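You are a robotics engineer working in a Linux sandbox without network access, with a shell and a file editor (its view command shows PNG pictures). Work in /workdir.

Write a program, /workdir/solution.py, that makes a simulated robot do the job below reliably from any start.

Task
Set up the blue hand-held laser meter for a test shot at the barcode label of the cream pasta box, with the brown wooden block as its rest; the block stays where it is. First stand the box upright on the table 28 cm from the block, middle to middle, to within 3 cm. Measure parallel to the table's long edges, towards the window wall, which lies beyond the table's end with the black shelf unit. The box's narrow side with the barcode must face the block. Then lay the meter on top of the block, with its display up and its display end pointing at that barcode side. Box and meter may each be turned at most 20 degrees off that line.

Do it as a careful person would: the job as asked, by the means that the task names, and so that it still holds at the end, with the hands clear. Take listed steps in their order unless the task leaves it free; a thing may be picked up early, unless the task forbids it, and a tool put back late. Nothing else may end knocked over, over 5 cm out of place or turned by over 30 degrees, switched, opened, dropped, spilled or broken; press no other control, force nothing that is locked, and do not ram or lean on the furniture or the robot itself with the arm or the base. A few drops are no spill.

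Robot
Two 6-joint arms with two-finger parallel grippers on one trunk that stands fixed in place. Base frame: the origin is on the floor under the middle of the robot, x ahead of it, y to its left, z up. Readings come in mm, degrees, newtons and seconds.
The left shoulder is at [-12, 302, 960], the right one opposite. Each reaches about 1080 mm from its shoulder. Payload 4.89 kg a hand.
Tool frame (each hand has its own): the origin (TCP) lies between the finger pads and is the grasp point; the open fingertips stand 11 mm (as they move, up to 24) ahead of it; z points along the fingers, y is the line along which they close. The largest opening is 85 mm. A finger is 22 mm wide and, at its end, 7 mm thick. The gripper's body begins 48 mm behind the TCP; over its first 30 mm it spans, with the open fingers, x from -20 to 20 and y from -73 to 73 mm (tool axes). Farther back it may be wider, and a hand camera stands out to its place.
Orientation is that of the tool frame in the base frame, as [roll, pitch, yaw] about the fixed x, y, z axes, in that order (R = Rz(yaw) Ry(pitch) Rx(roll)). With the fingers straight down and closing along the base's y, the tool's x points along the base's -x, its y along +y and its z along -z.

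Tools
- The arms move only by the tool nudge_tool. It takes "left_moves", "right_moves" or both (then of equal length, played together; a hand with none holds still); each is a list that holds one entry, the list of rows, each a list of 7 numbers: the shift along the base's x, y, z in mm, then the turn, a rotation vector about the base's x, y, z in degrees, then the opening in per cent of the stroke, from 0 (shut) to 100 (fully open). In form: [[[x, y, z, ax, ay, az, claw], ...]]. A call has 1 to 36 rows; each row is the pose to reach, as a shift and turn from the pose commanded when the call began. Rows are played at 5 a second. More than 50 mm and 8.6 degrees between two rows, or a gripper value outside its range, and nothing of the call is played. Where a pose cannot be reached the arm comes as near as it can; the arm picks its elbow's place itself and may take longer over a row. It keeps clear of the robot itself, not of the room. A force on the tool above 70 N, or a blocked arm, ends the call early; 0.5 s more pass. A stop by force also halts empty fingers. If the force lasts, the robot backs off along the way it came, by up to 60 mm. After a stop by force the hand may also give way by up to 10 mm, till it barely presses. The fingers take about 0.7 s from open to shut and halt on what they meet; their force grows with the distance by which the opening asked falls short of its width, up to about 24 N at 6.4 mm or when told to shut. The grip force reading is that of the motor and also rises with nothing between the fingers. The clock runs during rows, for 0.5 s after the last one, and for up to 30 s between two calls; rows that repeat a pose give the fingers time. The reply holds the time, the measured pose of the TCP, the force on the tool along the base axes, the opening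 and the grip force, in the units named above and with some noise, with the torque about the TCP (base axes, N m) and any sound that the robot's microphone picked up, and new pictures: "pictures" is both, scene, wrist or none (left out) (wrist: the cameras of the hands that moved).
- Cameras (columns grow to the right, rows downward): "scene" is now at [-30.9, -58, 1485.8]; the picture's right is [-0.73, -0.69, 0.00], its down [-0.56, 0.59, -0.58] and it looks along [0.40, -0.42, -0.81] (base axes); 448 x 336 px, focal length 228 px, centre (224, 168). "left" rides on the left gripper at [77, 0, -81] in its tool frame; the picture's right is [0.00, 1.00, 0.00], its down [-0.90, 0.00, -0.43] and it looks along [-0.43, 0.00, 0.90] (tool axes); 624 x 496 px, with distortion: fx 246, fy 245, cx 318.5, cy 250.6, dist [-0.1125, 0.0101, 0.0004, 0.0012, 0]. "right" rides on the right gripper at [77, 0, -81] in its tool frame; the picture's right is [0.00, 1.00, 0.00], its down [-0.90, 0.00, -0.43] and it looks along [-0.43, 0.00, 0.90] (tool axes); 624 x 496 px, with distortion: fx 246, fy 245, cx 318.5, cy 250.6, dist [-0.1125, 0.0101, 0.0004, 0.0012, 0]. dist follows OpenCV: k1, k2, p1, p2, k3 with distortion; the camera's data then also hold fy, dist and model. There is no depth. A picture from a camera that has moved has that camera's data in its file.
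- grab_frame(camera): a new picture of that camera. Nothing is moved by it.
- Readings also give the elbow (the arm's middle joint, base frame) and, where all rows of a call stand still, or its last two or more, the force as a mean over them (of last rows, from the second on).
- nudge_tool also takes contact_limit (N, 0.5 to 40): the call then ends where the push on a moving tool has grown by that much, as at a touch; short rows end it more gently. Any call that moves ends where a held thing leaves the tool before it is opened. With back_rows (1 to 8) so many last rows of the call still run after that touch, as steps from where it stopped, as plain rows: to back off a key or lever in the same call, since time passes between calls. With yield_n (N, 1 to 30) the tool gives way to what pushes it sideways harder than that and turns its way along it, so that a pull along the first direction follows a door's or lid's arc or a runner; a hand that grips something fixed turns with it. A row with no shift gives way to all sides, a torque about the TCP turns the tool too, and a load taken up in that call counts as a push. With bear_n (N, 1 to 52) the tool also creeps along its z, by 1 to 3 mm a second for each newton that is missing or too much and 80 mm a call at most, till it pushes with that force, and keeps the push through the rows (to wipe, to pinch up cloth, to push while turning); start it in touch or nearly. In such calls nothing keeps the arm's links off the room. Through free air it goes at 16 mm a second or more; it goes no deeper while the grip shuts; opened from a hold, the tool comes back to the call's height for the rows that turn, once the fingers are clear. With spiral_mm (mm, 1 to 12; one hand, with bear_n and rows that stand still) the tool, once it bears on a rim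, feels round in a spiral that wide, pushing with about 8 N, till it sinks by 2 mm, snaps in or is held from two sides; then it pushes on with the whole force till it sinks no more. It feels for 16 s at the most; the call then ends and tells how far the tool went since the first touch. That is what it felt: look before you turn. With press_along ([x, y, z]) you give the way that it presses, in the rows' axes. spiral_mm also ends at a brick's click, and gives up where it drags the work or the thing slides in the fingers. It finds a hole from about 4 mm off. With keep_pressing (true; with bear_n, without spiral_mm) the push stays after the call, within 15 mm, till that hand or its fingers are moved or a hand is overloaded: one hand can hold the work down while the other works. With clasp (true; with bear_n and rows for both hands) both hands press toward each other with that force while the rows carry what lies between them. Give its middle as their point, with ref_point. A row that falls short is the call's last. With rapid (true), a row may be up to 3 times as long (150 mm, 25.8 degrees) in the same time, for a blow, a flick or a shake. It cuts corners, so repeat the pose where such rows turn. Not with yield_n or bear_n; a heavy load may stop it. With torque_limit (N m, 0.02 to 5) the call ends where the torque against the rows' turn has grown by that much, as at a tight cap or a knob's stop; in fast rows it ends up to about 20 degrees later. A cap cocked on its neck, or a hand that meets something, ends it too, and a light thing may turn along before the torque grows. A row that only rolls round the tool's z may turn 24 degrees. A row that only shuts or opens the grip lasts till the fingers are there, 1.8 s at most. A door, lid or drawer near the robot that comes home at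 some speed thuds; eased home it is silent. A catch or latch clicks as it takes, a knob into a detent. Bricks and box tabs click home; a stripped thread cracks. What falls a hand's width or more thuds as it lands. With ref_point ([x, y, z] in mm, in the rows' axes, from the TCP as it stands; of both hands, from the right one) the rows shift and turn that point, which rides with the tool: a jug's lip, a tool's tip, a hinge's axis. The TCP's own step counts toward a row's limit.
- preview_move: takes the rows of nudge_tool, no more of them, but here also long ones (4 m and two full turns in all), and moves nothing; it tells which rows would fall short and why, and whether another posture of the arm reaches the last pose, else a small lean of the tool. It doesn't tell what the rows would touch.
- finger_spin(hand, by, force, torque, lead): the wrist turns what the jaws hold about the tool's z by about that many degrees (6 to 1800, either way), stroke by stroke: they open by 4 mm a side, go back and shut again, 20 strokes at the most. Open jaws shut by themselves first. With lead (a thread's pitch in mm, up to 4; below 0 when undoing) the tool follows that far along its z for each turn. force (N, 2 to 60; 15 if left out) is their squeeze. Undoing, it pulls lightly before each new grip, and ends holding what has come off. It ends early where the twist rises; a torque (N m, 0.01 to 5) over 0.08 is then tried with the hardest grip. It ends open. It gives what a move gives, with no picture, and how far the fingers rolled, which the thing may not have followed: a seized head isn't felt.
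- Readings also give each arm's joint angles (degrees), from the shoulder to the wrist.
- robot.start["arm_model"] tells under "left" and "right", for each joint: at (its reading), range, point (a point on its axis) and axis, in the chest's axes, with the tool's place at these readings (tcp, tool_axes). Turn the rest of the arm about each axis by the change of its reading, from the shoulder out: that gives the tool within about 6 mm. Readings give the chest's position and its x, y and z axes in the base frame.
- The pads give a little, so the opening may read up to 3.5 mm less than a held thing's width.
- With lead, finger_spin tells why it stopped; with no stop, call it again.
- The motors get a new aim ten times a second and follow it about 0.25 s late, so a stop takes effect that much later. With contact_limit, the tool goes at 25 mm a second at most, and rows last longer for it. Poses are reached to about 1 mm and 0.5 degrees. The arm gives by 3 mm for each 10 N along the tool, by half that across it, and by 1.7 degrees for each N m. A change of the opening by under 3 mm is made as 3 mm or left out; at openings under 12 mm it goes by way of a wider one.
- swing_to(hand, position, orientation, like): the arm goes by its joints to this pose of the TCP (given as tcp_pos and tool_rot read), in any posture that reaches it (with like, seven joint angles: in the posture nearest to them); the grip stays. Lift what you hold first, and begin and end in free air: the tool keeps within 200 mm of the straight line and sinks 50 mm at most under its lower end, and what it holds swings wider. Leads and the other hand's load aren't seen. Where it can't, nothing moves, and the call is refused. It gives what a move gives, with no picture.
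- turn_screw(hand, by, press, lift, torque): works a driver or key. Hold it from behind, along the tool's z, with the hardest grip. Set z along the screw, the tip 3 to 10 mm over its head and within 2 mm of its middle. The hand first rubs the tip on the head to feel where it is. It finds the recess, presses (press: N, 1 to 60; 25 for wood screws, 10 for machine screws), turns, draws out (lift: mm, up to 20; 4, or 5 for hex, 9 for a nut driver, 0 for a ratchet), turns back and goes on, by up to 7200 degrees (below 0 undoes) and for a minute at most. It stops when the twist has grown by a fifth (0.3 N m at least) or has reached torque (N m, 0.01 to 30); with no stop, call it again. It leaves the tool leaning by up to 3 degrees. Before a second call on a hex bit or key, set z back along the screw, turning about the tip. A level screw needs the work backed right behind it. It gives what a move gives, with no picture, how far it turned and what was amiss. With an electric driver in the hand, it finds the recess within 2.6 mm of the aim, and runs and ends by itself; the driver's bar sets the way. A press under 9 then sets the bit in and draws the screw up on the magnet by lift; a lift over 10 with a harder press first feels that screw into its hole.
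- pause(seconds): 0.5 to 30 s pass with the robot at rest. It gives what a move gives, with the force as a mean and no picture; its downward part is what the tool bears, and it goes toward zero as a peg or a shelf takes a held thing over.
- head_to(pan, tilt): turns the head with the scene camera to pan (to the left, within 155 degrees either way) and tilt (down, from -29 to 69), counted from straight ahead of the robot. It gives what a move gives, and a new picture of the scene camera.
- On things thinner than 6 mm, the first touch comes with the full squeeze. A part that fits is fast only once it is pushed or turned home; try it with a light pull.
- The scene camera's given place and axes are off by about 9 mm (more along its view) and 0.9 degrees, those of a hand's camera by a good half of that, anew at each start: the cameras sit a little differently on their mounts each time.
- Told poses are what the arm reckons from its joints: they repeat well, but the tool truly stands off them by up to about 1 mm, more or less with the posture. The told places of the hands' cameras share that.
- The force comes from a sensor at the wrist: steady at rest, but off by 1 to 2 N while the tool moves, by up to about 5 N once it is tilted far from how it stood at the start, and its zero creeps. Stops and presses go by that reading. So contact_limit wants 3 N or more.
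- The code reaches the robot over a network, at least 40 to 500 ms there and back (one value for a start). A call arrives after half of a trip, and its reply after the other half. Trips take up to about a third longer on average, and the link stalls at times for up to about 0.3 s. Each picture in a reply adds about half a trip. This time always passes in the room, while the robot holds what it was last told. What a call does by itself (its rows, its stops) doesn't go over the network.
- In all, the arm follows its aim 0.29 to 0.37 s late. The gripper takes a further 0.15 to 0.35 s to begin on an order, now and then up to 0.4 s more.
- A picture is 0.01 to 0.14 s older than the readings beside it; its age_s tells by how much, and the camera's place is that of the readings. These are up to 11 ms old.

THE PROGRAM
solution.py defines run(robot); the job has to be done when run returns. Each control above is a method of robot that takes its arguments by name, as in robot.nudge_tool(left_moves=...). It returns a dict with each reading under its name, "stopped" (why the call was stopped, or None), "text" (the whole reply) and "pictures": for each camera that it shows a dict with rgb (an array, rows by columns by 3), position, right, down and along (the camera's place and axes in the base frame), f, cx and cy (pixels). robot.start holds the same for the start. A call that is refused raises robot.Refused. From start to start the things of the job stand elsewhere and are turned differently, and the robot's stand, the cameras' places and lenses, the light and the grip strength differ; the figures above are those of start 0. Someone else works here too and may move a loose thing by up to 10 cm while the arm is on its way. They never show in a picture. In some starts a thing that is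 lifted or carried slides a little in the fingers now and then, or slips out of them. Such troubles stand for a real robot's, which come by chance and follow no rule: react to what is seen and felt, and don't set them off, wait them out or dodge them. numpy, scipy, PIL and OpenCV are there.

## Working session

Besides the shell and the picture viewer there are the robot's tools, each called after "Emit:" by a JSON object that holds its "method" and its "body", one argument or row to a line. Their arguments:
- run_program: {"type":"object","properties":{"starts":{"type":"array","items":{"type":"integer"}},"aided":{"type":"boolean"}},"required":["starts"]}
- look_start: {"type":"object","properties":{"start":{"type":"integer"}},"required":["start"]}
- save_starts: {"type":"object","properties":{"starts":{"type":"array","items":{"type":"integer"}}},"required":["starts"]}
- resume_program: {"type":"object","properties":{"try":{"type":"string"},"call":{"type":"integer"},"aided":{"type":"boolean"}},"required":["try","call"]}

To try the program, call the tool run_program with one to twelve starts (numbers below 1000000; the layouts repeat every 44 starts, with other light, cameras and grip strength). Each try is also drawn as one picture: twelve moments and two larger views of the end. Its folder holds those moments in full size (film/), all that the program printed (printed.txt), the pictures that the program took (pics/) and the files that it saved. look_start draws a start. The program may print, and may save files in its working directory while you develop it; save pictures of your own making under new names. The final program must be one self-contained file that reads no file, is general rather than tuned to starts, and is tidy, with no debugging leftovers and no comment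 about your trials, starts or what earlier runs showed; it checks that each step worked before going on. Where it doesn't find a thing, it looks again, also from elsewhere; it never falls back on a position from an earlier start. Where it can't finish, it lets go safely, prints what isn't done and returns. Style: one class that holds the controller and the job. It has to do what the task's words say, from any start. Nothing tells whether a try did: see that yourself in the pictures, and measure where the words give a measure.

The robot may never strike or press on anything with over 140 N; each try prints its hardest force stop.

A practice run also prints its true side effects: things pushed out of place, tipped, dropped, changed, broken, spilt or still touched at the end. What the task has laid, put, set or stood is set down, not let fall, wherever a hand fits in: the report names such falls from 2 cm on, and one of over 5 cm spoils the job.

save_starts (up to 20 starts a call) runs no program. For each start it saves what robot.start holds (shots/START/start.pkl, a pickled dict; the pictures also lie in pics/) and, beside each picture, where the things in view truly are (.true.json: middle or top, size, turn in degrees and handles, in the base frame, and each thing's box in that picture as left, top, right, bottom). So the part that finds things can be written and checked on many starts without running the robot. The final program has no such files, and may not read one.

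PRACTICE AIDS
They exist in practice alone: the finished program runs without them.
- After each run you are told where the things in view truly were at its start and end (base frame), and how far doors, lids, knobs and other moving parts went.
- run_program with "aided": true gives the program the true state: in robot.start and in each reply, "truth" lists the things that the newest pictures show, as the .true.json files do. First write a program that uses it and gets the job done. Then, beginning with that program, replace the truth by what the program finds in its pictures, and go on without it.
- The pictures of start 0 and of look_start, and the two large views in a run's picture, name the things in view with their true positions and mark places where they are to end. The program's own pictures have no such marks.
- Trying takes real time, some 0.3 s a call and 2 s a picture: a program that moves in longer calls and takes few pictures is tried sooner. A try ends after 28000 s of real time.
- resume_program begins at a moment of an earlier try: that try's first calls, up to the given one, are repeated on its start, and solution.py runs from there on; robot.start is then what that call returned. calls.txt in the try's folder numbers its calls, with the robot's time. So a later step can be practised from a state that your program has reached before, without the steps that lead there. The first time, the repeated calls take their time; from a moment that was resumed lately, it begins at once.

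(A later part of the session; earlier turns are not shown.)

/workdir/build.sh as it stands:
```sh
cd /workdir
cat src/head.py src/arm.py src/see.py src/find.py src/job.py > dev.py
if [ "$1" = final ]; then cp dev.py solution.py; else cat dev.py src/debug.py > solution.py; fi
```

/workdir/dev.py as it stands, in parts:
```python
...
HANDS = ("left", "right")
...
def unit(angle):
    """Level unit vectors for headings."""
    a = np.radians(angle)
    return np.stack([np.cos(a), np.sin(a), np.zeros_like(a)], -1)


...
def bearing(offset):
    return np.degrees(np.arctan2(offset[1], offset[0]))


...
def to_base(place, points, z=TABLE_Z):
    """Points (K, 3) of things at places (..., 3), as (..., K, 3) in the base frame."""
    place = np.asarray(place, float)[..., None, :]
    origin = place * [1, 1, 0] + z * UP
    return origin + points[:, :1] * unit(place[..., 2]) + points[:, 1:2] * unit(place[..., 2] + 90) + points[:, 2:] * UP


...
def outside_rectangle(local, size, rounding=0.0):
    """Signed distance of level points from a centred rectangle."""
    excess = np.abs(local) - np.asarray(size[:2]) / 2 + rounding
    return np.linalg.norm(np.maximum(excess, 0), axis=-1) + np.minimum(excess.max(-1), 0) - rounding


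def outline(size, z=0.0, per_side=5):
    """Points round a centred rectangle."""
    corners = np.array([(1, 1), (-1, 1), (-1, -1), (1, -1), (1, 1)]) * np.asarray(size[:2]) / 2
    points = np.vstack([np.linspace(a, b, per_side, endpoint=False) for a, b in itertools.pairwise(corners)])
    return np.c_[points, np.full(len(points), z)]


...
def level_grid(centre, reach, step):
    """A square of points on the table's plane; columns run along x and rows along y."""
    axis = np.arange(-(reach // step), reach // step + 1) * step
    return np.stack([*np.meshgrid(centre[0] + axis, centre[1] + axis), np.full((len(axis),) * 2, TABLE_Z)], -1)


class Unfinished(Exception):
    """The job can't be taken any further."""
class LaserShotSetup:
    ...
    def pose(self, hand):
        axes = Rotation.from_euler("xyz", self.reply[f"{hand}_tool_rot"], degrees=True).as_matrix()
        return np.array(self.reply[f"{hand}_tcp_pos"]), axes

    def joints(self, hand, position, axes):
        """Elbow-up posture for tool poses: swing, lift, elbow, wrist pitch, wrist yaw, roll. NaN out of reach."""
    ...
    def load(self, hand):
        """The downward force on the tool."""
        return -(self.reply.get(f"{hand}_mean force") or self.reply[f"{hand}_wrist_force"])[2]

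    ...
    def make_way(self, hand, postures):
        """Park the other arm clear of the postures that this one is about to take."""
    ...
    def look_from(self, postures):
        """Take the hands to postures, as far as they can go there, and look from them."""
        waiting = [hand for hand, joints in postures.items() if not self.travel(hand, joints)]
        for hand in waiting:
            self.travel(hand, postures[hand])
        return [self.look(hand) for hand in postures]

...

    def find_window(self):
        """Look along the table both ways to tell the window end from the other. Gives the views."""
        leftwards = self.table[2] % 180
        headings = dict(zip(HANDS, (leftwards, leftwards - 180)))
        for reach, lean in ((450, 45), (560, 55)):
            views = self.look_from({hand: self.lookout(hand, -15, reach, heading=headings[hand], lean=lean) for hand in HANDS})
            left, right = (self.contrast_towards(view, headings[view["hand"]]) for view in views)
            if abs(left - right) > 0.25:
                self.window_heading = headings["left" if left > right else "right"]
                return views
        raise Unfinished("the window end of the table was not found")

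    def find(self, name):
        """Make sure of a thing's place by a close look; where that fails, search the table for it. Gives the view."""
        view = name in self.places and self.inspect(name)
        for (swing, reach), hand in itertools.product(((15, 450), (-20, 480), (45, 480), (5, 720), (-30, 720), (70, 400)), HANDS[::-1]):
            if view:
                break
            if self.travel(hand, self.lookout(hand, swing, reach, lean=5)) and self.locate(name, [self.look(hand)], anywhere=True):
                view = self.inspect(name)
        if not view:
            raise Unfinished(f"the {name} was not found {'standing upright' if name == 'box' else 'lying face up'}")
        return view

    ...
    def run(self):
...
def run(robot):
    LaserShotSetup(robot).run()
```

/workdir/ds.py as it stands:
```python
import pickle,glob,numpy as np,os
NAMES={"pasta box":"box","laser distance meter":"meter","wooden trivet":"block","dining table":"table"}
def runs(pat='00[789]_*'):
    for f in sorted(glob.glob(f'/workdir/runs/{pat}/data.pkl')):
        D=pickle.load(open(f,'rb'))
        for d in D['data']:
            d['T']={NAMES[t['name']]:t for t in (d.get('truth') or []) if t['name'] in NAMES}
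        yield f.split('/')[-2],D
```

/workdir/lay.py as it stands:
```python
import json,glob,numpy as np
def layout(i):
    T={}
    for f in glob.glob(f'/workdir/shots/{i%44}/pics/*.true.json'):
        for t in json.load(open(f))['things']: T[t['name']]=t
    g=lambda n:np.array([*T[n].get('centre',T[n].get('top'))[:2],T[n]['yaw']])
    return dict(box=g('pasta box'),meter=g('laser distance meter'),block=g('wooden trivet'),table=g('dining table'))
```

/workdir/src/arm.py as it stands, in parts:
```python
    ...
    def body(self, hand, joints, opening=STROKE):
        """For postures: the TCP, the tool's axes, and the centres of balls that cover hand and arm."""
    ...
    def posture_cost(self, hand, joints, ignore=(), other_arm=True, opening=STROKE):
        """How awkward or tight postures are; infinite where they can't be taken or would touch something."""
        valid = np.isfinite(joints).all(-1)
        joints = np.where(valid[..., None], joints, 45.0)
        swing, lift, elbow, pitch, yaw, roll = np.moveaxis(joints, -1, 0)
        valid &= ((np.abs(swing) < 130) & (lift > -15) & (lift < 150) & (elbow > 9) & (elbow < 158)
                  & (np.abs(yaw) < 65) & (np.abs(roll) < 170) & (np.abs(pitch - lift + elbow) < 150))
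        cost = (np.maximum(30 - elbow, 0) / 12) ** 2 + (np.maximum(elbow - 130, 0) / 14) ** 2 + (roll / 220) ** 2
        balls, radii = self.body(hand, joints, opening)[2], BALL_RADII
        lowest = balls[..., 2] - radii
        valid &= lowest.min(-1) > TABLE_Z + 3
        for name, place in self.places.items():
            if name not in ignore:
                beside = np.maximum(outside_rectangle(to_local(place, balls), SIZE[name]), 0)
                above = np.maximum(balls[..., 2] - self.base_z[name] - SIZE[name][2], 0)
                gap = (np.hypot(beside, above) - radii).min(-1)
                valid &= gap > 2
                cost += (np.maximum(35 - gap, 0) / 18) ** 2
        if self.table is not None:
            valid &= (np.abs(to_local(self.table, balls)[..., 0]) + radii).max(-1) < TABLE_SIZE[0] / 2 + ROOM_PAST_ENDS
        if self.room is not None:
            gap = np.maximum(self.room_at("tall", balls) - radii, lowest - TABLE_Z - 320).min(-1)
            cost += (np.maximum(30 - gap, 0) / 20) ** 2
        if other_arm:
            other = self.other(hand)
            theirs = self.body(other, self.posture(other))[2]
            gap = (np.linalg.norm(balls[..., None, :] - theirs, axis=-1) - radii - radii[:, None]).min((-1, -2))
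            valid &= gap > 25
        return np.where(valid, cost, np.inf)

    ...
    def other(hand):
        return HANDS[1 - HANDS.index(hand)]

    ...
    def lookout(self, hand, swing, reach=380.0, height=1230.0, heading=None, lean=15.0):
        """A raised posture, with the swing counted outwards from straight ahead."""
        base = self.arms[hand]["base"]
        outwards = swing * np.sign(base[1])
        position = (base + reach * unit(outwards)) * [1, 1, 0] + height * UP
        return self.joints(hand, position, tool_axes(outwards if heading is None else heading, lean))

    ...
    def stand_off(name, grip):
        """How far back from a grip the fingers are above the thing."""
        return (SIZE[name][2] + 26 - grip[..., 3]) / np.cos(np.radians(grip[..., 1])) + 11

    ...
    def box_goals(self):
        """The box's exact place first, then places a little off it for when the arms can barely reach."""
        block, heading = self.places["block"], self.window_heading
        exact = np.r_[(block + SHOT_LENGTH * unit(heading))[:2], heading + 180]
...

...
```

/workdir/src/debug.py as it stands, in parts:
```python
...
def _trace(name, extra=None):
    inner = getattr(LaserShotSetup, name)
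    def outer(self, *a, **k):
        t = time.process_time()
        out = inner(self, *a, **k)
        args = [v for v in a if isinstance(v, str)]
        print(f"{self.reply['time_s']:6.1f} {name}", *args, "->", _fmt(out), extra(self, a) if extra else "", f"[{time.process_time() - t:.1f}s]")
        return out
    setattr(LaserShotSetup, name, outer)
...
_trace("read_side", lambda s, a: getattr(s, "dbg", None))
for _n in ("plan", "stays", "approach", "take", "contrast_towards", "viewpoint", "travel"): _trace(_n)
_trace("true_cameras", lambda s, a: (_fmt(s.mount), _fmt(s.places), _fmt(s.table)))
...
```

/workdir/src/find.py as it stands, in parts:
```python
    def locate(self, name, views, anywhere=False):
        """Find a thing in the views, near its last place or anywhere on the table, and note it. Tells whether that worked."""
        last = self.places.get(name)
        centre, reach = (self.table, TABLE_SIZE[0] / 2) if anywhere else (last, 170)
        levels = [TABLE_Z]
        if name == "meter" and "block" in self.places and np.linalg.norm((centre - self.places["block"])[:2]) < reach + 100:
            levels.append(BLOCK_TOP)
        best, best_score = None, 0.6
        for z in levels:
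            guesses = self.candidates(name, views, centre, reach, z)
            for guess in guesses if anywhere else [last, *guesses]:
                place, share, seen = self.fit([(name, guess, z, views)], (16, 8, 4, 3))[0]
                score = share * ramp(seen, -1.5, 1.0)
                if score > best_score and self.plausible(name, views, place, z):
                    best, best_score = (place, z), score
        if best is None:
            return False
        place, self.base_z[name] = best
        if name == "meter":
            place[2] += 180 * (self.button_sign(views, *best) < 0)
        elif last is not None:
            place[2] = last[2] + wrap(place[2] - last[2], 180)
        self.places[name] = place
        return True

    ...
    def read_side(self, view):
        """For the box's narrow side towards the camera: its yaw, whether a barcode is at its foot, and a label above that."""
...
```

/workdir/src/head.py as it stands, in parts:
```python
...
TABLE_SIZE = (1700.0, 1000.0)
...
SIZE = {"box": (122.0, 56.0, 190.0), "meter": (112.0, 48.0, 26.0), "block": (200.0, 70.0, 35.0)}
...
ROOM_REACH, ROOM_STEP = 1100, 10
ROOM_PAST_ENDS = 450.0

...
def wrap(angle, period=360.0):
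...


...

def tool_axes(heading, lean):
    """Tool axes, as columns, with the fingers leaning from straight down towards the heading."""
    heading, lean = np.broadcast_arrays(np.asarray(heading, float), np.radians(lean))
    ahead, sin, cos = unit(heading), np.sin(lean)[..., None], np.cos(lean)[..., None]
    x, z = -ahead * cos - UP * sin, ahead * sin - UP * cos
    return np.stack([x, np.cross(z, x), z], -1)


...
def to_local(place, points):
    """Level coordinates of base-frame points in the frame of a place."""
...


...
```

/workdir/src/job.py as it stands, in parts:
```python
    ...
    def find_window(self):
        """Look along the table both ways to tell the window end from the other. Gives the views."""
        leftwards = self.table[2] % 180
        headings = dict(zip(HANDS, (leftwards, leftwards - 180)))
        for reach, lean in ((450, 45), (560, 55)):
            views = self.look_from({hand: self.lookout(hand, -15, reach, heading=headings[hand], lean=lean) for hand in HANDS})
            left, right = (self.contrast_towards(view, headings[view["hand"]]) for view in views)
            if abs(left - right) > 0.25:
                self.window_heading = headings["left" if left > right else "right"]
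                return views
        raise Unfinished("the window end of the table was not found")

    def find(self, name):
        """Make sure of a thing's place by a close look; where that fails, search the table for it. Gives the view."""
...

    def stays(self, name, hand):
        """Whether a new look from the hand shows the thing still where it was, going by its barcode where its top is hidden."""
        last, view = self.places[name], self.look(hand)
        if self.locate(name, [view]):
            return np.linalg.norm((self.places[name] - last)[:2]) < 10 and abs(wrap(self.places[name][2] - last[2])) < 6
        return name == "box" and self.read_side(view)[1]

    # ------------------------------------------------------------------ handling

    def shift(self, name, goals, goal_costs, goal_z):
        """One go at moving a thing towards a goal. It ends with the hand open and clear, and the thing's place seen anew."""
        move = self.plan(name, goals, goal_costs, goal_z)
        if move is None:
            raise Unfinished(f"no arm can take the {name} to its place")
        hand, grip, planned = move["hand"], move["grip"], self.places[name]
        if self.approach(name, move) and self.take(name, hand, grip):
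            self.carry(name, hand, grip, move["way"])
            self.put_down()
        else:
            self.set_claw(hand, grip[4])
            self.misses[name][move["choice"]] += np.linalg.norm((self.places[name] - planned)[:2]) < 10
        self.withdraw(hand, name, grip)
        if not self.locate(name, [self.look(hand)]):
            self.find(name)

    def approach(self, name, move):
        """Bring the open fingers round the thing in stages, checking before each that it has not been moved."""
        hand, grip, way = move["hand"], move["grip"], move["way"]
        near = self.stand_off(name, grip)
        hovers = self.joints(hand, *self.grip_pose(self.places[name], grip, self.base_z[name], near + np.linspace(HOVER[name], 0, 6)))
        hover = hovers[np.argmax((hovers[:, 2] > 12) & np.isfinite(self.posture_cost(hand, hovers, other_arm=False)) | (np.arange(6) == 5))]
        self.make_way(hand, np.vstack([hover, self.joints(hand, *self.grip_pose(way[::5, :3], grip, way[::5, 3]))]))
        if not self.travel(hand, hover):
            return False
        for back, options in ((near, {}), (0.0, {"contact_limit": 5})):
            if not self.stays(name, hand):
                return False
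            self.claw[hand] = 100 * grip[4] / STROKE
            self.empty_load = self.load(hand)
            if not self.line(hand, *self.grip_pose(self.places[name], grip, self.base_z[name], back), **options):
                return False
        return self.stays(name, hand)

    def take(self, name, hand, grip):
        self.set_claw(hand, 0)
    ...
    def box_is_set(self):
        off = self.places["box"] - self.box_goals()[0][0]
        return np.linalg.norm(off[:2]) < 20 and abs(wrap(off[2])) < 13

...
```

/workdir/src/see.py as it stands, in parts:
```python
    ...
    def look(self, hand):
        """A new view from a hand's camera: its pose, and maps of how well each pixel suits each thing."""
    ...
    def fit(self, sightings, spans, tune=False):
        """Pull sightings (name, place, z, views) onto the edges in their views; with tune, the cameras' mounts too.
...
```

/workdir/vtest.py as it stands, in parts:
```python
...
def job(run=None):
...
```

View /workdir/v/s.png

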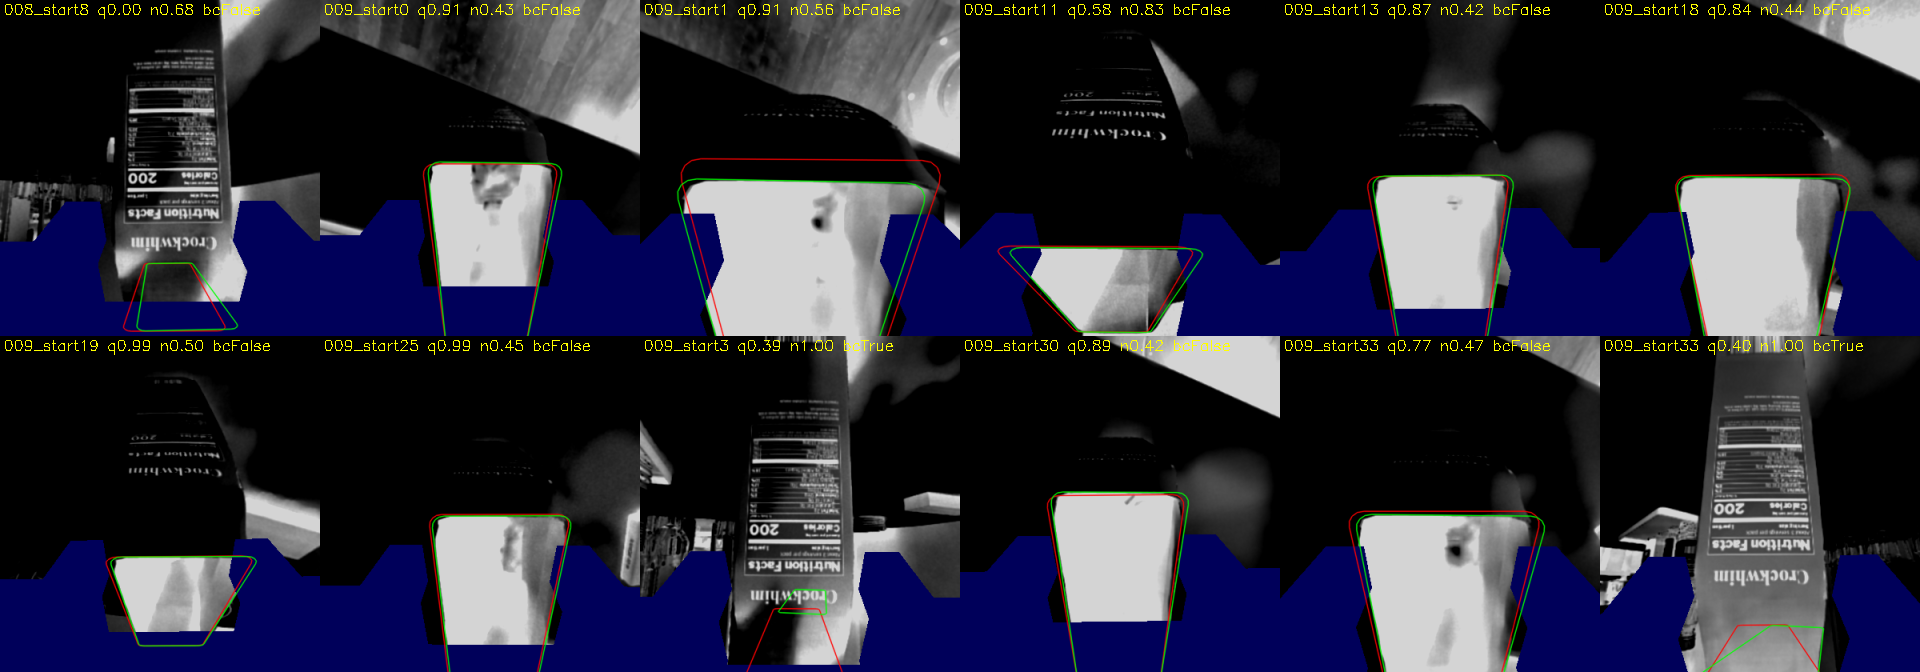

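```bash
cd /workdir; python3 - <<'E'
s=open('/workdir/src/job.py').read()
a=s.index('    def stays(');b=s.index('    # ------------------------------------------------------------------ handling')
s=s[:a]+'''    def shows_top(self, view, name):
        return view["position"][2] > self.base_z[name] + SIZE[name][2] + 45

    def stays(self, name, hand):
        """Whether a new look shows the thing still where it was. From too low for its top, the box is known by its barcode."""
        last, view = self.places[name], self.look(hand)
        if not self.shows_top(view, name):
            return self.read_side(view)[1]
        return self.locate(name, [view]) and near(self.places[name], last, 10, 6)

    def between_fingers(self, name, hand):
        """A last look before gripping, when the fingers already hide a part of the thing."""
        view = self.look(hand)
        place, share, _ = self.fit([(name, self.places[name], self.base_z[name], [view])], (8, 4))[0]
        return not self.shows_top(view, name) or (share > 0.5 and near(place, self.places[name], 8, 8))

'''+s[b:]
s=s.replace('''        return self.stays(name, hand)

    def take''','''        return self.between_fingers(name, hand)

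    def take''')
s=s.replace("        near = self.stand_off(name, grip)\n","        clear = self.stand_off(name, grip)\n").replace("self.base_z[name], near + np.linspace","self.base_z[name], clear + np.linspace").replace("((near, {}), (0.0","((clear, {}), (0.0")
s=s.replace("+= np.linalg.norm((self.places[name] - planned)[:2]) < 10","+= near(self.places[name], planned, 10, 6)")
s=s.replace('''        off = self.places["box"] - self.box_goals()[0][0]
        return np.linalg.norm(off[:2]) < 20 and abs(wrap(off[2])) < 13''','''        return near(self.places["box"], self.box_goals()[0][0], 20, 13)''')
open('/workdir/src/job.py','w').write(s)
s=open('/workdir/src/find.py').read()
s=s.replace('''        last = self.places.get(name)
''','''        views = [view for view in views if self.shows_top(view, name)]
        if not views:
            return False
        last = self.places.get(name)
''')
open('/workdir/src/find.py','w').write(s)
s=open('/workdir/src/head.py').read()
s=s.replace('''def tool_axes(''','''def near(place, other, distance, angle):
    return np.linalg.norm((place - other)[:2]) < distance and abs(wrap(place[2] - other[2])) < angle


def tool_axes(''')
open('/workdir/src/head.py','w').write(s)
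s=open('/workdir/src/debug.py').read()
s=s.replace('"stays", ','"stays", "between_fingers", ')
open('/workdir/src/debug.py','w').write(s)
E
sh build.sh; python3 -c "import solution"
```

```text
(no output)
```

Emit:
{"method": "run_program", "body": {
  "starts": [0],
  "aided": true
}}

```text
start 0: the program ran to its end; ended at 25 s after 13 calls; force stops 0; side effects: none; picture: runs/010_start0/film.png
truly, at the start (base frame, mm): pasta box middle [306.0, -889.0, 860.0], turned -160.0 degrees; dining table top [750.0, -720.0, 765.0], turned 90.0 degrees; laser distance meter middle [398.0, -575.0, 778.0], turned -82.0 degrees; wooden trivet middle [603.0, -292.0, 782.0], turned 90.0 degrees; distance meter measure button middle [396.0, -563.0, 794.0], slid to -0.0 (shut 0.0, open 3.0)
truly, at the end (base frame, mm): pasta box middle [306.0, -889.0, 860.0], turned -160.0 degrees; dining table top [750.0, -720.0, 765.0], turned 90.0 degrees; laser distance meter middle [398.0, -575.0, 778.0], turned -82.0 degrees; wooden trivet middle [603.0, -292.0, 782.0], turned 90.0 degrees
truly, parts that move: distance meter measure button slides from 0 (shut) to 3 (open) mm: -0 at the start, -0 to -0 on the way, -0 at the end
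['  File "solution.py", line 1044, in outer', '    out = inner(self, *a, **k)', 'TypeError: LaserShotSetup.contrast_towards() takes 2 positional arguments but 3 were given'] t 24.0 plans 0 pics 6
```

```bash
cd /workdir; sed -i 's/    inner = getattr(LaserShotSetup, name)/    inner = getattr(LaserShotSetup, name)\n    if isinstance(LaserShotSetup.__dict__[name], staticmethod): inner = (lambda f: lambda self, *a, **k: f(*a, **k))(inner)/' src/debug.py; sh build.sh; wc dev.py src/*.py
```

```text
  1027   6841  57452 dev.py
   112    624   6863 src/aided.py
   306   2246  18673 src/arm.py
    53    325   2983 src/debug.py
    95    699   6029 src/find.py
   183   1051   7383 src/head.py
   281   1647  14894 src/job.py
   162   1198  10473 src/see.py
  2219  14631 124750 total
```

Emit:
{"method": "run_program", "body": {
  "starts": [0],
  "aided": true
}}

```text
start 0: the program ran to its end; ended at 27 s after 16 calls; force stops 0; side effects: none; picture: runs/011_start0/film.png
truly, at the start (base frame, mm): pasta box middle [306.0, -889.0, 860.0], turned -160.0 degrees; dining table top [750.0, -720.0, 765.0], turned 90.0 degrees; laser distance meter middle [398.0, -575.0, 778.0], turned -82.0 degrees; wooden trivet middle [603.0, -292.0, 782.0], turned 90.0 degrees; distance meter measure button middle [396.0, -563.0, 794.0], slid to -0.0 (shut 0.0, open 3.0)
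truly, at the end (base frame, mm): pasta box middle [306.0, -889.0, 860.0], turned -160.0 degrees; dining table top [750.0, -720.0, 765.0], turned 90.0 degrees; laser distance meter middle [398.0, -575.0, 778.0], turned -82.0 degrees; wooden trivet middle [603.0, -292.0, 782.0], turned 90.0 degrees
truly, parts that move: distance meter measure button slides from 0 (shut) to 3 (open) mm: -0 at the start, -0 to -0 on the way, -0 at the end
['Not done: standing the box and laying the meter, because the window end of the table was not found.'] t 26.9 plans 0 pics 8
```

```bash
cd /workdir; cut -c1-260 runs/011_start0/log.txt | grep -v travel
```

```text
   1.5 play left -> True  [558.9, -39.7, 1129.9] F[0.1, 0.0, -0.4] o85.1 [0.0s]
   3.1 play right -> True  [167.9, -807.9, 1130.1] F[0.1, -0.2, -0.2] o85.1 [0.0s]
   6.5 play left -> True  [395.1, 242.0, 1229.9] F[-0.6, 1.4, 0.4] o85.1 [0.0s]
  11.7 play right -> True  [395.6, -241.6, 1229.9] F[0.5, -1.0, 0.4] o85.1 [0.0s]
  15.4 play left -> True  [631.5, 235.0, 1200.2] F[-0.2, 0.3, -0.1] o85.1 [0.0s]
  18.4 play right -> True  [630.5, -234.7, 1200.1] F[-0.3, 0.0, 0.0] o85.1 [0.0s]
  18.4 true_cameras -> None ({'left': [-0.7, -1.7, 2.5, 0.4, -0.1, 0.1], 'right': [-3.3, 3.2, -5.1, 0.1, -0.2, -0.1]}, {}, None) [0.2s]
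  18.4 find_table -> True [738.1, -709.4, 89.7] [0.3s]
  24.1 play right -> True  [494.7, -303.0, 1229.8] F[-0.8, -0.9, -0.9] o85.1 [0.0s]
  24.1 contrast_towards -> nan  [0.0s]
  24.1 contrast_towards -> 2.38  [0.0s]
  26.9 play right -> True  [601.0, -275.3, 1230.3] F[-0.9, -0.6, -1.2] o85.1 [0.0s]
  26.9 contrast_towards -> nan  [0.0s]
  26.9 contrast_towards -> 2.38  [0.0s]
Not done: standing the box and laying the meter, because the window end of the table was not found.
```

```bash
cd /workdir; cat > t10.py <<'E'
from vtest import *
np.set_printoptions(precision=0,suppress=True,linewidth=200)
r,D=next(runs('011*'));j=job(r);j.reply=D['data'][-1]['reply'];j.table=D['table']
for reach,lean in((450,45),(560,55)):
    q=j.lookout('left',-15,reach,heading=89.7,lean=lean);b=j.body('left',q)[2]
    print(q,j.posture_cost('left',q),j.posture_cost('left',q,other_arm=False),(b[:,1]+S.BALL_RADII).max())
    q=j.lookout('right',-15,reach,heading=-90.3,lean=lean);print(q)
E
python3 t10.py
```

```text
[ -19.   88.   81.  -17.   42. -115.] inf inf 611.1365423026944
[ 19.  87.  80. -18. -42. 116.]
[ -20.   70.   62.  -26.   50. -122.] 0.30988822124141885 0.30988822124141885 588.1327227314606
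[ 20.  69.  61. -27. -50. 123.]
```

```bash
cd /workdir; python3 - <<'E'
s=open('/workdir/src/arm.py').read()
s=s.replace('''            valid &= (np.abs(to_local(self.table, balls)[..., 0]) + radii).max(-1) < TABLE_SIZE[0] / 2 + ROOM_PAST_ENDS
''','''            gap = TABLE_SIZE[0] / 2 + ROOM_PAST_ENDS - (np.abs(to_local(self.table, balls)[..., 0]) + radii).max(-1)
            valid &= gap > 0
            cost += (np.maximum(30 - gap, 0) / 20) ** 2
''')
open('/workdir/src/arm.py','w').write(s)
s=open('/workdir/src/head.py').read()
s=s.replace("ROOM_PAST_ENDS = 450.0","ROOM_PAST_ENDS = 480.0")
open('/workdir/src/head.py','w').write(s)
s=open('/workdir/src/job.py').read()
s=s.replace("((450, 45), (560, 55))","((540, 45), (620, 55))").replace("self.lookout(hand, -15, reach, heading=headings","self.lookout(hand, -22, reach, heading=headings")
open('/workdir/src/job.py','w').write(s)
E
sh build.sh
```

```text
(no output)
```

Emit:
{"method": "run_program", "body": {
  "starts": [0],
  "aided": true
}}

```text
start 0: the program ran to its end; ended at 27 s after 16 calls; force stops 0; side effects: none; picture: runs/012_start0/film.png
truly, at the start (base frame, mm): pasta box middle [306.0, -889.0, 860.0], turned -160.0 degrees; dining table top [750.0, -720.0, 765.0], turned 90.0 degrees; laser distance meter middle [398.0, -575.0, 778.0], turned -82.0 degrees; wooden trivet middle [603.0, -292.0, 782.0], turned 90.0 degrees; distance meter measure button middle [396.0, -563.0, 794.0], slid to -0.0 (shut 0.0, open 3.0)
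truly, at the end (base frame, mm): pasta box middle [306.0, -889.0, 860.0], turned -160.0 degrees; dining table top [750.0, -720.0, 765.0], turned 90.0 degrees; laser distance meter middle [398.0, -575.0, 778.0], turned -82.0 degrees; wooden trivet middle [603.0, -292.0, 782.0], turned 90.0 degrees
truly, parts that move: distance meter measure button slides from 0 (shut) to 3 (open) mm: -0 at the start, -0 to -0 on the way, -0 at the end
['Not done: standing the box and laying the meter, because the window end of the table was not found.'] t 26.7 plans 0 pics 8
```

```bash
cd /workdir; cut -c1-220 runs/012_start0/log.txt | grep -v travel | tail -n +8
```

```text
  18.4 find_table -> True [737.8, -709.2, 89.7] [0.2s]
  23.9 play left -> True  [560.4, 217.1, 1230.7] F[-1.3, 1.9, -1.4] o85.1 [0.0s]
  23.9 contrast_towards -> 0.81  [0.0s]
  23.9 contrast_towards -> nan  [0.0s]
  26.7 play left -> True  [634.5, 187.8, 1229.5] F[-1.7, 2.4, -1.3] o85.1 [0.0s]
  26.7 contrast_towards -> 0.51  [0.0s]
  26.7 contrast_towards -> nan  [0.0s]
Not done: standing the box and laying the meter, because the window end of the table was not found.
```

```bash
cd /workdir; python3 - <<'E'
s=open('/workdir/src/job.py').read()
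a=s.index('    def find_window');b=s.index('    def find(self')
s=s[:a]+'''    def find_window(self):
        """Look along the table both ways to tell the window end from the other. Gives the views."""
        leftwards = self.table[2] % 180
        headings = dict(zip(HANDS, (leftwards, leftwards - 180)))
        for lean in (45, 58):
            views = []
            for hand, heading in headings.items():
                spots = [self.lookout(hand, swing, reach, heading=heading, lean=lean) for swing in (-24, -12, 0) for reach in (480, 620)]
                spot = min(spots, key=lambda joints: self.posture_cost(hand, joints) + abs(joints[0]) / 100)
                self.make_way(hand, spot[None])
                views += self.look_from({hand: spot})
            left, right = (self.contrast_towards(view, headings[view["hand"]]) for view in views)
            if abs(left - right) > 0.25:
                self.window_heading = headings["left" if left > right else "right"]
                return views
        raise Unfinished("the window end of the table was not found")

'''+s[b:]
open('/workdir/src/job.py','w').write(s)
E
sh build.sh; cat > mock.py <<'E'
import pickle,sys,time,io,contextlib,numpy as np
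from scipy.spatial.transform import Rotation as R
from lay import layout
import dev as S
class Refused(Exception): pass
class Bot:
    Refused=Refused
    def __init__(s,i,rng,slip,move):
        s.start=pickle.load(open(f'/workdir/shots/{i}/start.pkl','rb'));s.r={k:v for k,v in s.start.items() if k!='pictures'}
        s.T=layout(i);s.table=s.T.pop('table');s.table[:2]+=(S.unit(s.table[2])*15+S.unit(s.table[2]+90)*10)[:2]
        s.z={k:765. for k in s.T};s.held=None;s.rng=rng;s.slip=slip;s.move=move;s.notes=[];s.t=0;s.grips=0
    def nudge_tool(s,pictures=None,contact_limit=None,**m):
        (k,(rows,)),=m.items();h=k[:-6];rows=np.array(rows);assert len(rows)<=36
        p0=np.array(s.r[h+'_tcp_pos']);a0=R.from_euler('xyz',s.r[h+'_tool_rot'],degrees=True);pp=np.zeros(3);pr=R.identity();stopped=None
        if not np.isfinite(rows).all(): raise Refused('nan')
        for row in rows:
            rr=R.from_rotvec(row[3:6],degrees=True);step=np.linalg.norm(row[:3]-pp)
            if step>50 or np.degrees((rr*pr.inv()).magnitude())>8.6: raise Refused('row')
            pp,pr=row[:3],rr;p=p0+pp;a=rr*a0;s.t+=.2;A=a.as_matrix()
            if not np.isfinite(s.job.joints(h,p,A)).all(): s.notes.append('unreach');continue
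            s.r[h+'_tcp_pos']=p.tolist();s.r[h+'_tool_rot']=a.as_euler('xyz',degrees=True).tolist()
            if s.move and not s.held and np.linalg.norm(p-np.r_[s.T[s.move][:2],765+S.SIZE[s.move][2]])<110: s.shove()
            if s.held and s.held[0]==h:
                _,n,rel,dy,dz=s.held;s.T[n]=np.r_[(p+A@rel)[:2],S.bearing(A[:,1])+dy];z=p[2]-dz
                floor=800. if n=='meter' and S.outside_rectangle(S.to_local(s.T['block'],s.T[n]),S.SIZE['block'])<0 else 765.
                s.z[n]=floor
                if contact_limit and z<=floor: stopped='touch';break
                if step>1 and z>floor+5 and s.rng.random()<s.slip*.2:
                    s.held=None;s.r[h+'_opening']=10.;stopped='left';s.notes.append(f'slip{n[0]}{s.gap(n):.0f}');break
        want=rows[-1,6]*.85
        if want>58:
            s.r[h+'_opening']=want
            if s.held and s.held[0]==h: s.held=None
        elif not s.held and not stopped:
            s.r[h+'_opening']=0.
            for n in('box','meter'):
                l=S.to_local(s.T[n],p)
                if abs(l[0])<55 and abs(l[1])<14 and p[2]<s.z[n]+S.SIZE[n][2]+8:
                    s.held=(h,n,A.T@(np.r_[s.T[n][:2],p[2]]-p),s.T[n][2]-S.bearing(A[:,1]),p[2]-s.z[n]);s.r[h+'_opening']=S.SIZE[n][1];s.grips+=1
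        s.r[h+'_wrist_force']=[0,0,-5.8 if s.held and s.held[:2]==(h,'box') else 0];s.r['stopped']=stopped;s.t+=.8;s.r['time_s']=s.t
        return dict(s.r)
    def gap(s,n,pl=None):
        f=S.to_base(s.T[n] if pl is None else pl,S.outline(S.SIZE[n],0,12))
        return min(S.outside_rectangle(S.to_local(s.T[o],f),S.SIZE[o]).min() for o in s.T if o!=n)
    def shove(s):
        n,s.move=s.move,None
        for _ in range(30):
            pl=s.T[n]+s.rng.uniform(50,100)*S.unit(s.rng.uniform(0,360))
            if s.gap(n,pl)>20 and S.outside_rectangle(S.to_local(s.table,S.to_base(pl,S.outline(S.SIZE[n]))),(1540,900)).max()<10: s.T[n]=pl;s.notes.append('moved'+n[0]);return
class Job(S.LaserShotSetup):
    def look(s,h):
        p,a=s.pose(h);return {'hand':h,'position':p+a@S.CAMERA,'z':a[:,2]}
    def true_cameras(s,*a): pass
    def find_table(s,v): s.table=s.robot.table.copy();return True
    def contrast_towards(s,v,h): return (2. if abs(S.wrap(h-s.table[2]))>90 else 1.) if v['z']@S.unit(h)>.6 else np.nan
    def map_room(s,v):
        g=S.level_grid(s.table,S.ROOM_REACH,S.ROOM_STEP);l=S.to_local(s.table,g)
        c=np.min([S.outside_rectangle(l-(-410,140),(400,230)),S.outside_rectangle(l-(-300,-290),(1150,400)),np.linalg.norm(l-(410,-290),axis=-1)-130],0).clip(0)
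        s.room={'corner':g[0,0,:2],'tall':c,'flat':np.minimum(c,-S.outside_rectangle(l,S.TABLE_SIZE,190))}
    def locate(s,n,views,anywhere=False):
        if not any(s.shows_top(v,n) for v in views): return False
        s.places[n]=s.robot.T[n]+s.robot.rng.normal(0,1,3)*[1,1,.3];s.base_z[n]=s.robot.z[n];return True
    def read_side(s,v): return s.robot.T['box'][2],S.near(s.places['box'],s.robot.T['box'],8,8),True
    def between_fingers(s,n,h): return True
    def travel(s,h,g):
        ok=super().travel(h,g)
        if not ok: s.robot.notes.append('noroute:'+sys._getframe(1).f_code.co_name)
        return ok
def one(i,seed=0,slip=0,move=None):
    b=Bot(i,np.random.default_rng(seed*100+i),slip,move);j=b.job=Job(b);t=time.time();o=io.StringIO()
    with contextlib.redirect_stdout(o): j.run()
    goal=np.r_[(b.T['block']+280*S.unit(b.table[2]-180))[:2],b.table[2]]
    return f"{i} {'ok' if o.getvalue().startswith('Done') else o.getvalue()[9:].strip()} t{b.t:.0f} g{b.grips} d{np.linalg.norm((b.T['box']-goal)[:2]):.0f} cpu{time.time()-t:.0f} {' '.join(dict.fromkeys(b.notes))}",j
def f(a): return one(*a)[0]
if __name__=='__main__':
    import multiprocessing as mp
    seed,slip,move=int(sys.argv[1]),float(sys.argv[2]),sys.argv[3];ids=list(map(int,sys.argv[4:])) or range(44)
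    with mp.Pool(2) as p: out=p.map(f,[(i,seed,slip,None if move=='-' else move) for i in ids],1)
    print('\n'.join(o for o in out if ' ok ' not in o or 'noroute' in o or 'unreach' in o or len(ids)<44));print('ok',sum(' ok ' in o for o in out),'max t',max(int(o.split(' t')[-1].split()[0]) for o in out if ' ok ' in o))
E
export OMP_NUM_THREADS=1 OPENBLAS_NUM_THREADS=1; time python3 mock.py 0 0 -
```

```text
7 ok t119 g2 d3 cpu1 noroute:make_way
10 ok t134 g2 d1 cpu1 noroute:make_way
21 ok t118 g2 d3 cpu2 noroute:make_way
23 ok t137 g2 d1 cpu1 noroute:make_way
25 ok t123 g2 d2 cpu1 noroute:make_way
37 ok t124 g2 d1 cpu1 noroute:make_way
ok 44 max t 162
real	0m18.850s
user	0m35.902s
sys	0m0.617s
```

```bash
cd /workdir && ls && ls runs | tail -5 && cat build.sh && wc -l src/*.py && cat src/head.py
```

```text
build.sh
col.py
crops.py
dev.py
ds.py
feas.py
kin.py
lay.py
mock.py
mont.py
pics
plantest.py
runs
sheet.py
shots
solution.py
src
src_aided
start0
t1.py
t10.py
t2.py
t3.py
t4.py
t5.py
t6.py
t7.py
t8.py
t9.py
tab.py
truemount.py
util.py
v
vt.py
vtest.py
009_start30
009_start33
010_start0
011_start0
012_start0
cd /workdir
cat src/head.py src/arm.py src/see.py src/find.py src/job.py > dev.py
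if [ "$1" = final ]; then cp dev.py solution.py; else cat dev.py src/debug.py > solution.py; fi
  112 src/aided.py
  308 src/arm.py
   53 src/debug.py
   95 src/find.py
  183 src/head.py
  286 src/job.py
  162 src/see.py
 1199 total
"""Stand the pasta box in line with the wooden block, then lay the laser meter on the block, aimed at it.

Lengths are in mm and angles in degrees. A place is (x, y, yaw) in the base frame.
"""
import itertools

import cv2
import numpy as np
from scipy.optimize import least_squares
from scipy.spatial.transform import Rotation

HANDS = ("left", "right")
UP = np.array([0.0, 0.0, 1.0])
TABLE_Z = 765.0
TABLE_SIZE = (1700.0, 1000.0)
TABLE_ROUNDING = 190.0
SIZE = {"box": (122.0, 56.0, 190.0), "meter": (112.0, 48.0, 26.0), "block": (200.0, 70.0, 35.0)}
BLOCK_TOP = TABLE_Z + SIZE["block"][2]
BUTTON_OFFSET = 12.0
SHOT_LENGTH = 280.0
ROOM_REACH, ROOM_STEP = 1100, 10
ROOM_PAST_ENDS = 480.0

STROKE = 85.0

# Grips across a thing's width: lean of the tool, the TCP's shift along the thing, its height, opening, cost.
GRIPS = {
    "box": [(0, 0, 161, 85, 0.0), (10, 0, 164, 85, 0.3), (20, 0, 168, 85, 1.4), (35, 38, 164, 85, 2.0),
            (45, 37, 164, 85, 2.0), (55, 37, 157, 85, 2.2), (62, 37, 152, 85, 2.8)],
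    "meter": [(0, 0, 27, 85, 0.0), (12, 0, 28, 85, 0.6), (24, 0, 29, 85, 1.6), (0, 0, 27, 70, 1.0),
              (12, 0, 28, 70, 1.6), (0, 0, 27, 62, 3.0)],
}
HOVER = {"box": 50.0, "meter": 90.0}
CARRY_HEIGHT = {"box": 18.0, "meter": 24.0}
CARRY_STEP = {"box": 18.0, "meter": 26.0}
BOX_WEIGHT = 5.8
SAFE_Z = 1130.0
MOST_MOVES = 24
CAMERA = np.array([77.0, 0.0, -81.0])

# Balls that cover the open hand with its camera, in the tool frame: x, y, z, radius.
HAND_BALLS = np.array([(5, 45, 8, 6), (-5, 45, 8, 6), (5, -45, 8, 6), (-5, -45, 8, 6), (0, 52, -28, 14), (0, -52, -28, 14),
                       (0, 54, -62, 20), (0, -54, -62, 20), (0, 0, -85, 38), (0, 0, -125, 45), (0, 0, -180, 48),
                       (80, 0, -88, 32), (48, 0, -110, 25)], float)
FINGER_SIDE = np.sign(HAND_BALLS[:, 1]) * (HAND_BALLS[:, 2] > -40)
BALL_RADII = np.r_[HAND_BALLS[:, 3], 60, 60, 60, 55, 45, 45, 50, 70, 70, 60, 60, 75]

# Every picture is redrawn as if taken through this ideal lens.
CANVAS = (860, 650)
LENS = np.array([[250.0, 0.0, 430.0], [0.0, 250.0, 325.0], [0.0, 0.0, 1.0]])
MOUNT_ERROR = np.array([4.0, 4.0, 7.0, 0.4, 0.4, 0.4])

# The outline by which a thing is known: length, width, rounding of the corners, lowest and highest level.
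SHAPE = {"table": (*TABLE_SIZE, TABLE_ROUNDING, 0.0, 0.0), "block": (200.0, 70.0, 2.0, 0.0, 34.0),
         "meter": (113.0, 48.0, 7.0, 2.0, 21.0), "box": (110.0, 43.0, 4.0, 190.0, 190.0),
         "finger": (21.0, 8.0, 0.5, -25.0, 12.0)}
FINGER_Y = 45.8
EDGE_BLEED = 0.9
MARKS = 120


def unit(angle):
    """Level unit vectors for headings."""
    a = np.radians(angle)
    return np.stack([np.cos(a), np.sin(a), np.zeros_like(a)], -1)


def wrap(angle, period=360.0):
    return (angle + period / 2) % period - period / 2


def bearing(offset):
    return np.degrees(np.arctan2(offset[1], offset[0]))


def dot(a, b):
    return (a * b).sum(-1)


def near(place, other, distance, angle):
    return np.linalg.norm((place - other)[:2]) < distance and abs(wrap(place[2] - other[2])) < angle


def tool_axes(heading, lean):
    """Tool axes, as columns, with the fingers leaning from straight down towards the heading."""
    heading, lean = np.broadcast_arrays(np.asarray(heading, float), np.radians(lean))
    ahead, sin, cos = unit(heading), np.sin(lean)[..., None], np.cos(lean)[..., None]
    x, z = -ahead * cos - UP * sin, ahead * sin - UP * cos
    return np.stack([x, np.cross(z, x), z], -1)


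def to_base(place, points, z=TABLE_Z):
    """Points (K, 3) of things at places (..., 3), as (..., K, 3) in the base frame."""
    place = np.asarray(place, float)[..., None, :]
    origin = place * [1, 1, 0] + z * UP
    return origin + points[:, :1] * unit(place[..., 2]) + points[:, 1:2] * unit(place[..., 2] + 90) + points[:, 2:] * UP


def to_local(place, points):
    """Level coordinates of base-frame points in the frame of a place."""
    offset = np.asarray(points)[..., :2] - place[:2]
    return np.stack([offset @ unit(place[2])[:2], offset @ unit(place[2] + 90)[:2]], -1)


def outside_rectangle(local, size, rounding=0.0):
    """Signed distance of level points from a centred rectangle."""
    excess = np.abs(local) - np.asarray(size[:2]) / 2 + rounding
    return np.linalg.norm(np.maximum(excess, 0), axis=-1) + np.minimum(excess.max(-1), 0) - rounding


def outline(size, z=0.0, per_side=5):
    """Points round a centred rectangle."""
    corners = np.array([(1, 1), (-1, 1), (-1, -1), (1, -1), (1, 1)]) * np.asarray(size[:2]) / 2
    points = np.vstack([np.linspace(a, b, per_side, endpoint=False) for a, b in itertools.pairwise(corners)])
    return np.c_[points, np.full(len(points), z)]


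def ramp(values, low, high):
    """0 at low and beyond, 1 at high and beyond."""
    return np.clip((values - low) / (high - low), 0, 1)


def shape_points(length, width, rounding, low, high):
    """Corner points of an upright prism with rounded corners."""
    angles = (np.arange(0, 360, 90)[:, None] + np.linspace(0, 90, 5)).ravel()
    centres = np.repeat([(1, 1, 0), (-1, 1, 0), (-1, -1, 0), (1, -1, 0)], 5, 0) * (length / 2 - rounding, width / 2 - rounding, 0)
    return np.vstack([centres + rounding * unit(angles) + z * UP for z in (low, high)])


def project(view, points):
    """Pixels of base-frame points; far outside the picture for those behind the lens."""
    ahead = (points - view["position"]) @ view["axes"] @ LENS.T
    return np.where(ahead[..., 2:] > 5, ahead[..., :2] / np.maximum(ahead[..., 2:], 5), -1e4)


def sample(image, pixels):
    """An image's values at pixels; NaN where nothing was seen."""
    grid = pixels.reshape(len(pixels), -1, 2).astype(np.float32)
    return cv2.remap(image, grid, None, cv2.INTER_LINEAR, borderValue=np.nan).reshape(pixels.shape[:-1])


def paint(image, view, points, value):
    """Fill what the hull of base-frame points covers in a view."""
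    pixels = project(view, points)
    pixels = pixels[pixels[:, 0] != -1e4]
    if len(pixels) > 2:
        cv2.fillConvexPoly(image, cv2.convexHull(np.clip(pixels, -3e4, 3e4).astype(np.int32)), value)


def seen_mean(values, axis=None, blank=0.0):
    """The mean of the values that are not NaN."""
    count = np.isfinite(values).sum(axis)
    return np.where(count > 0, np.nansum(values, axis) / np.maximum(count, 1), blank)


def level_grid(centre, reach, step):
    """A square of points on the table's plane; columns run along x and rows along y."""
    axis = np.arange(-(reach // step), reach // step + 1) * step
    return np.stack([*np.meshgrid(centre[0] + axis, centre[1] + axis), np.full((len(axis),) * 2, TABLE_Z)], -1)


class Unfinished(Exception):
    """The job can't be taken any further."""


class LaserShotSetup:
    """Finds the things with the cameras, plans the arms' moves and does the job."""

    def __init__(self, robot):
        self.robot = robot
        self.reply = robot.start
        self.arms = {hand: self.read_arm(hand) for hand in HANDS}
        self.claw = {hand: 100.0 for hand in HANDS}
        self.places = {}
        self.base_z = {name: TABLE_Z for name in SIZE}
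        self.table = None
        self.window_heading = None
        self.room = None
        self.held = None
        self.empty_load = 0.0
        self.misses = {name: np.zeros((len(HANDS), len(self.grips(name)))) for name in GRIPS}
        self.mount = {hand: np.zeros(6) for hand in HANDS}
```

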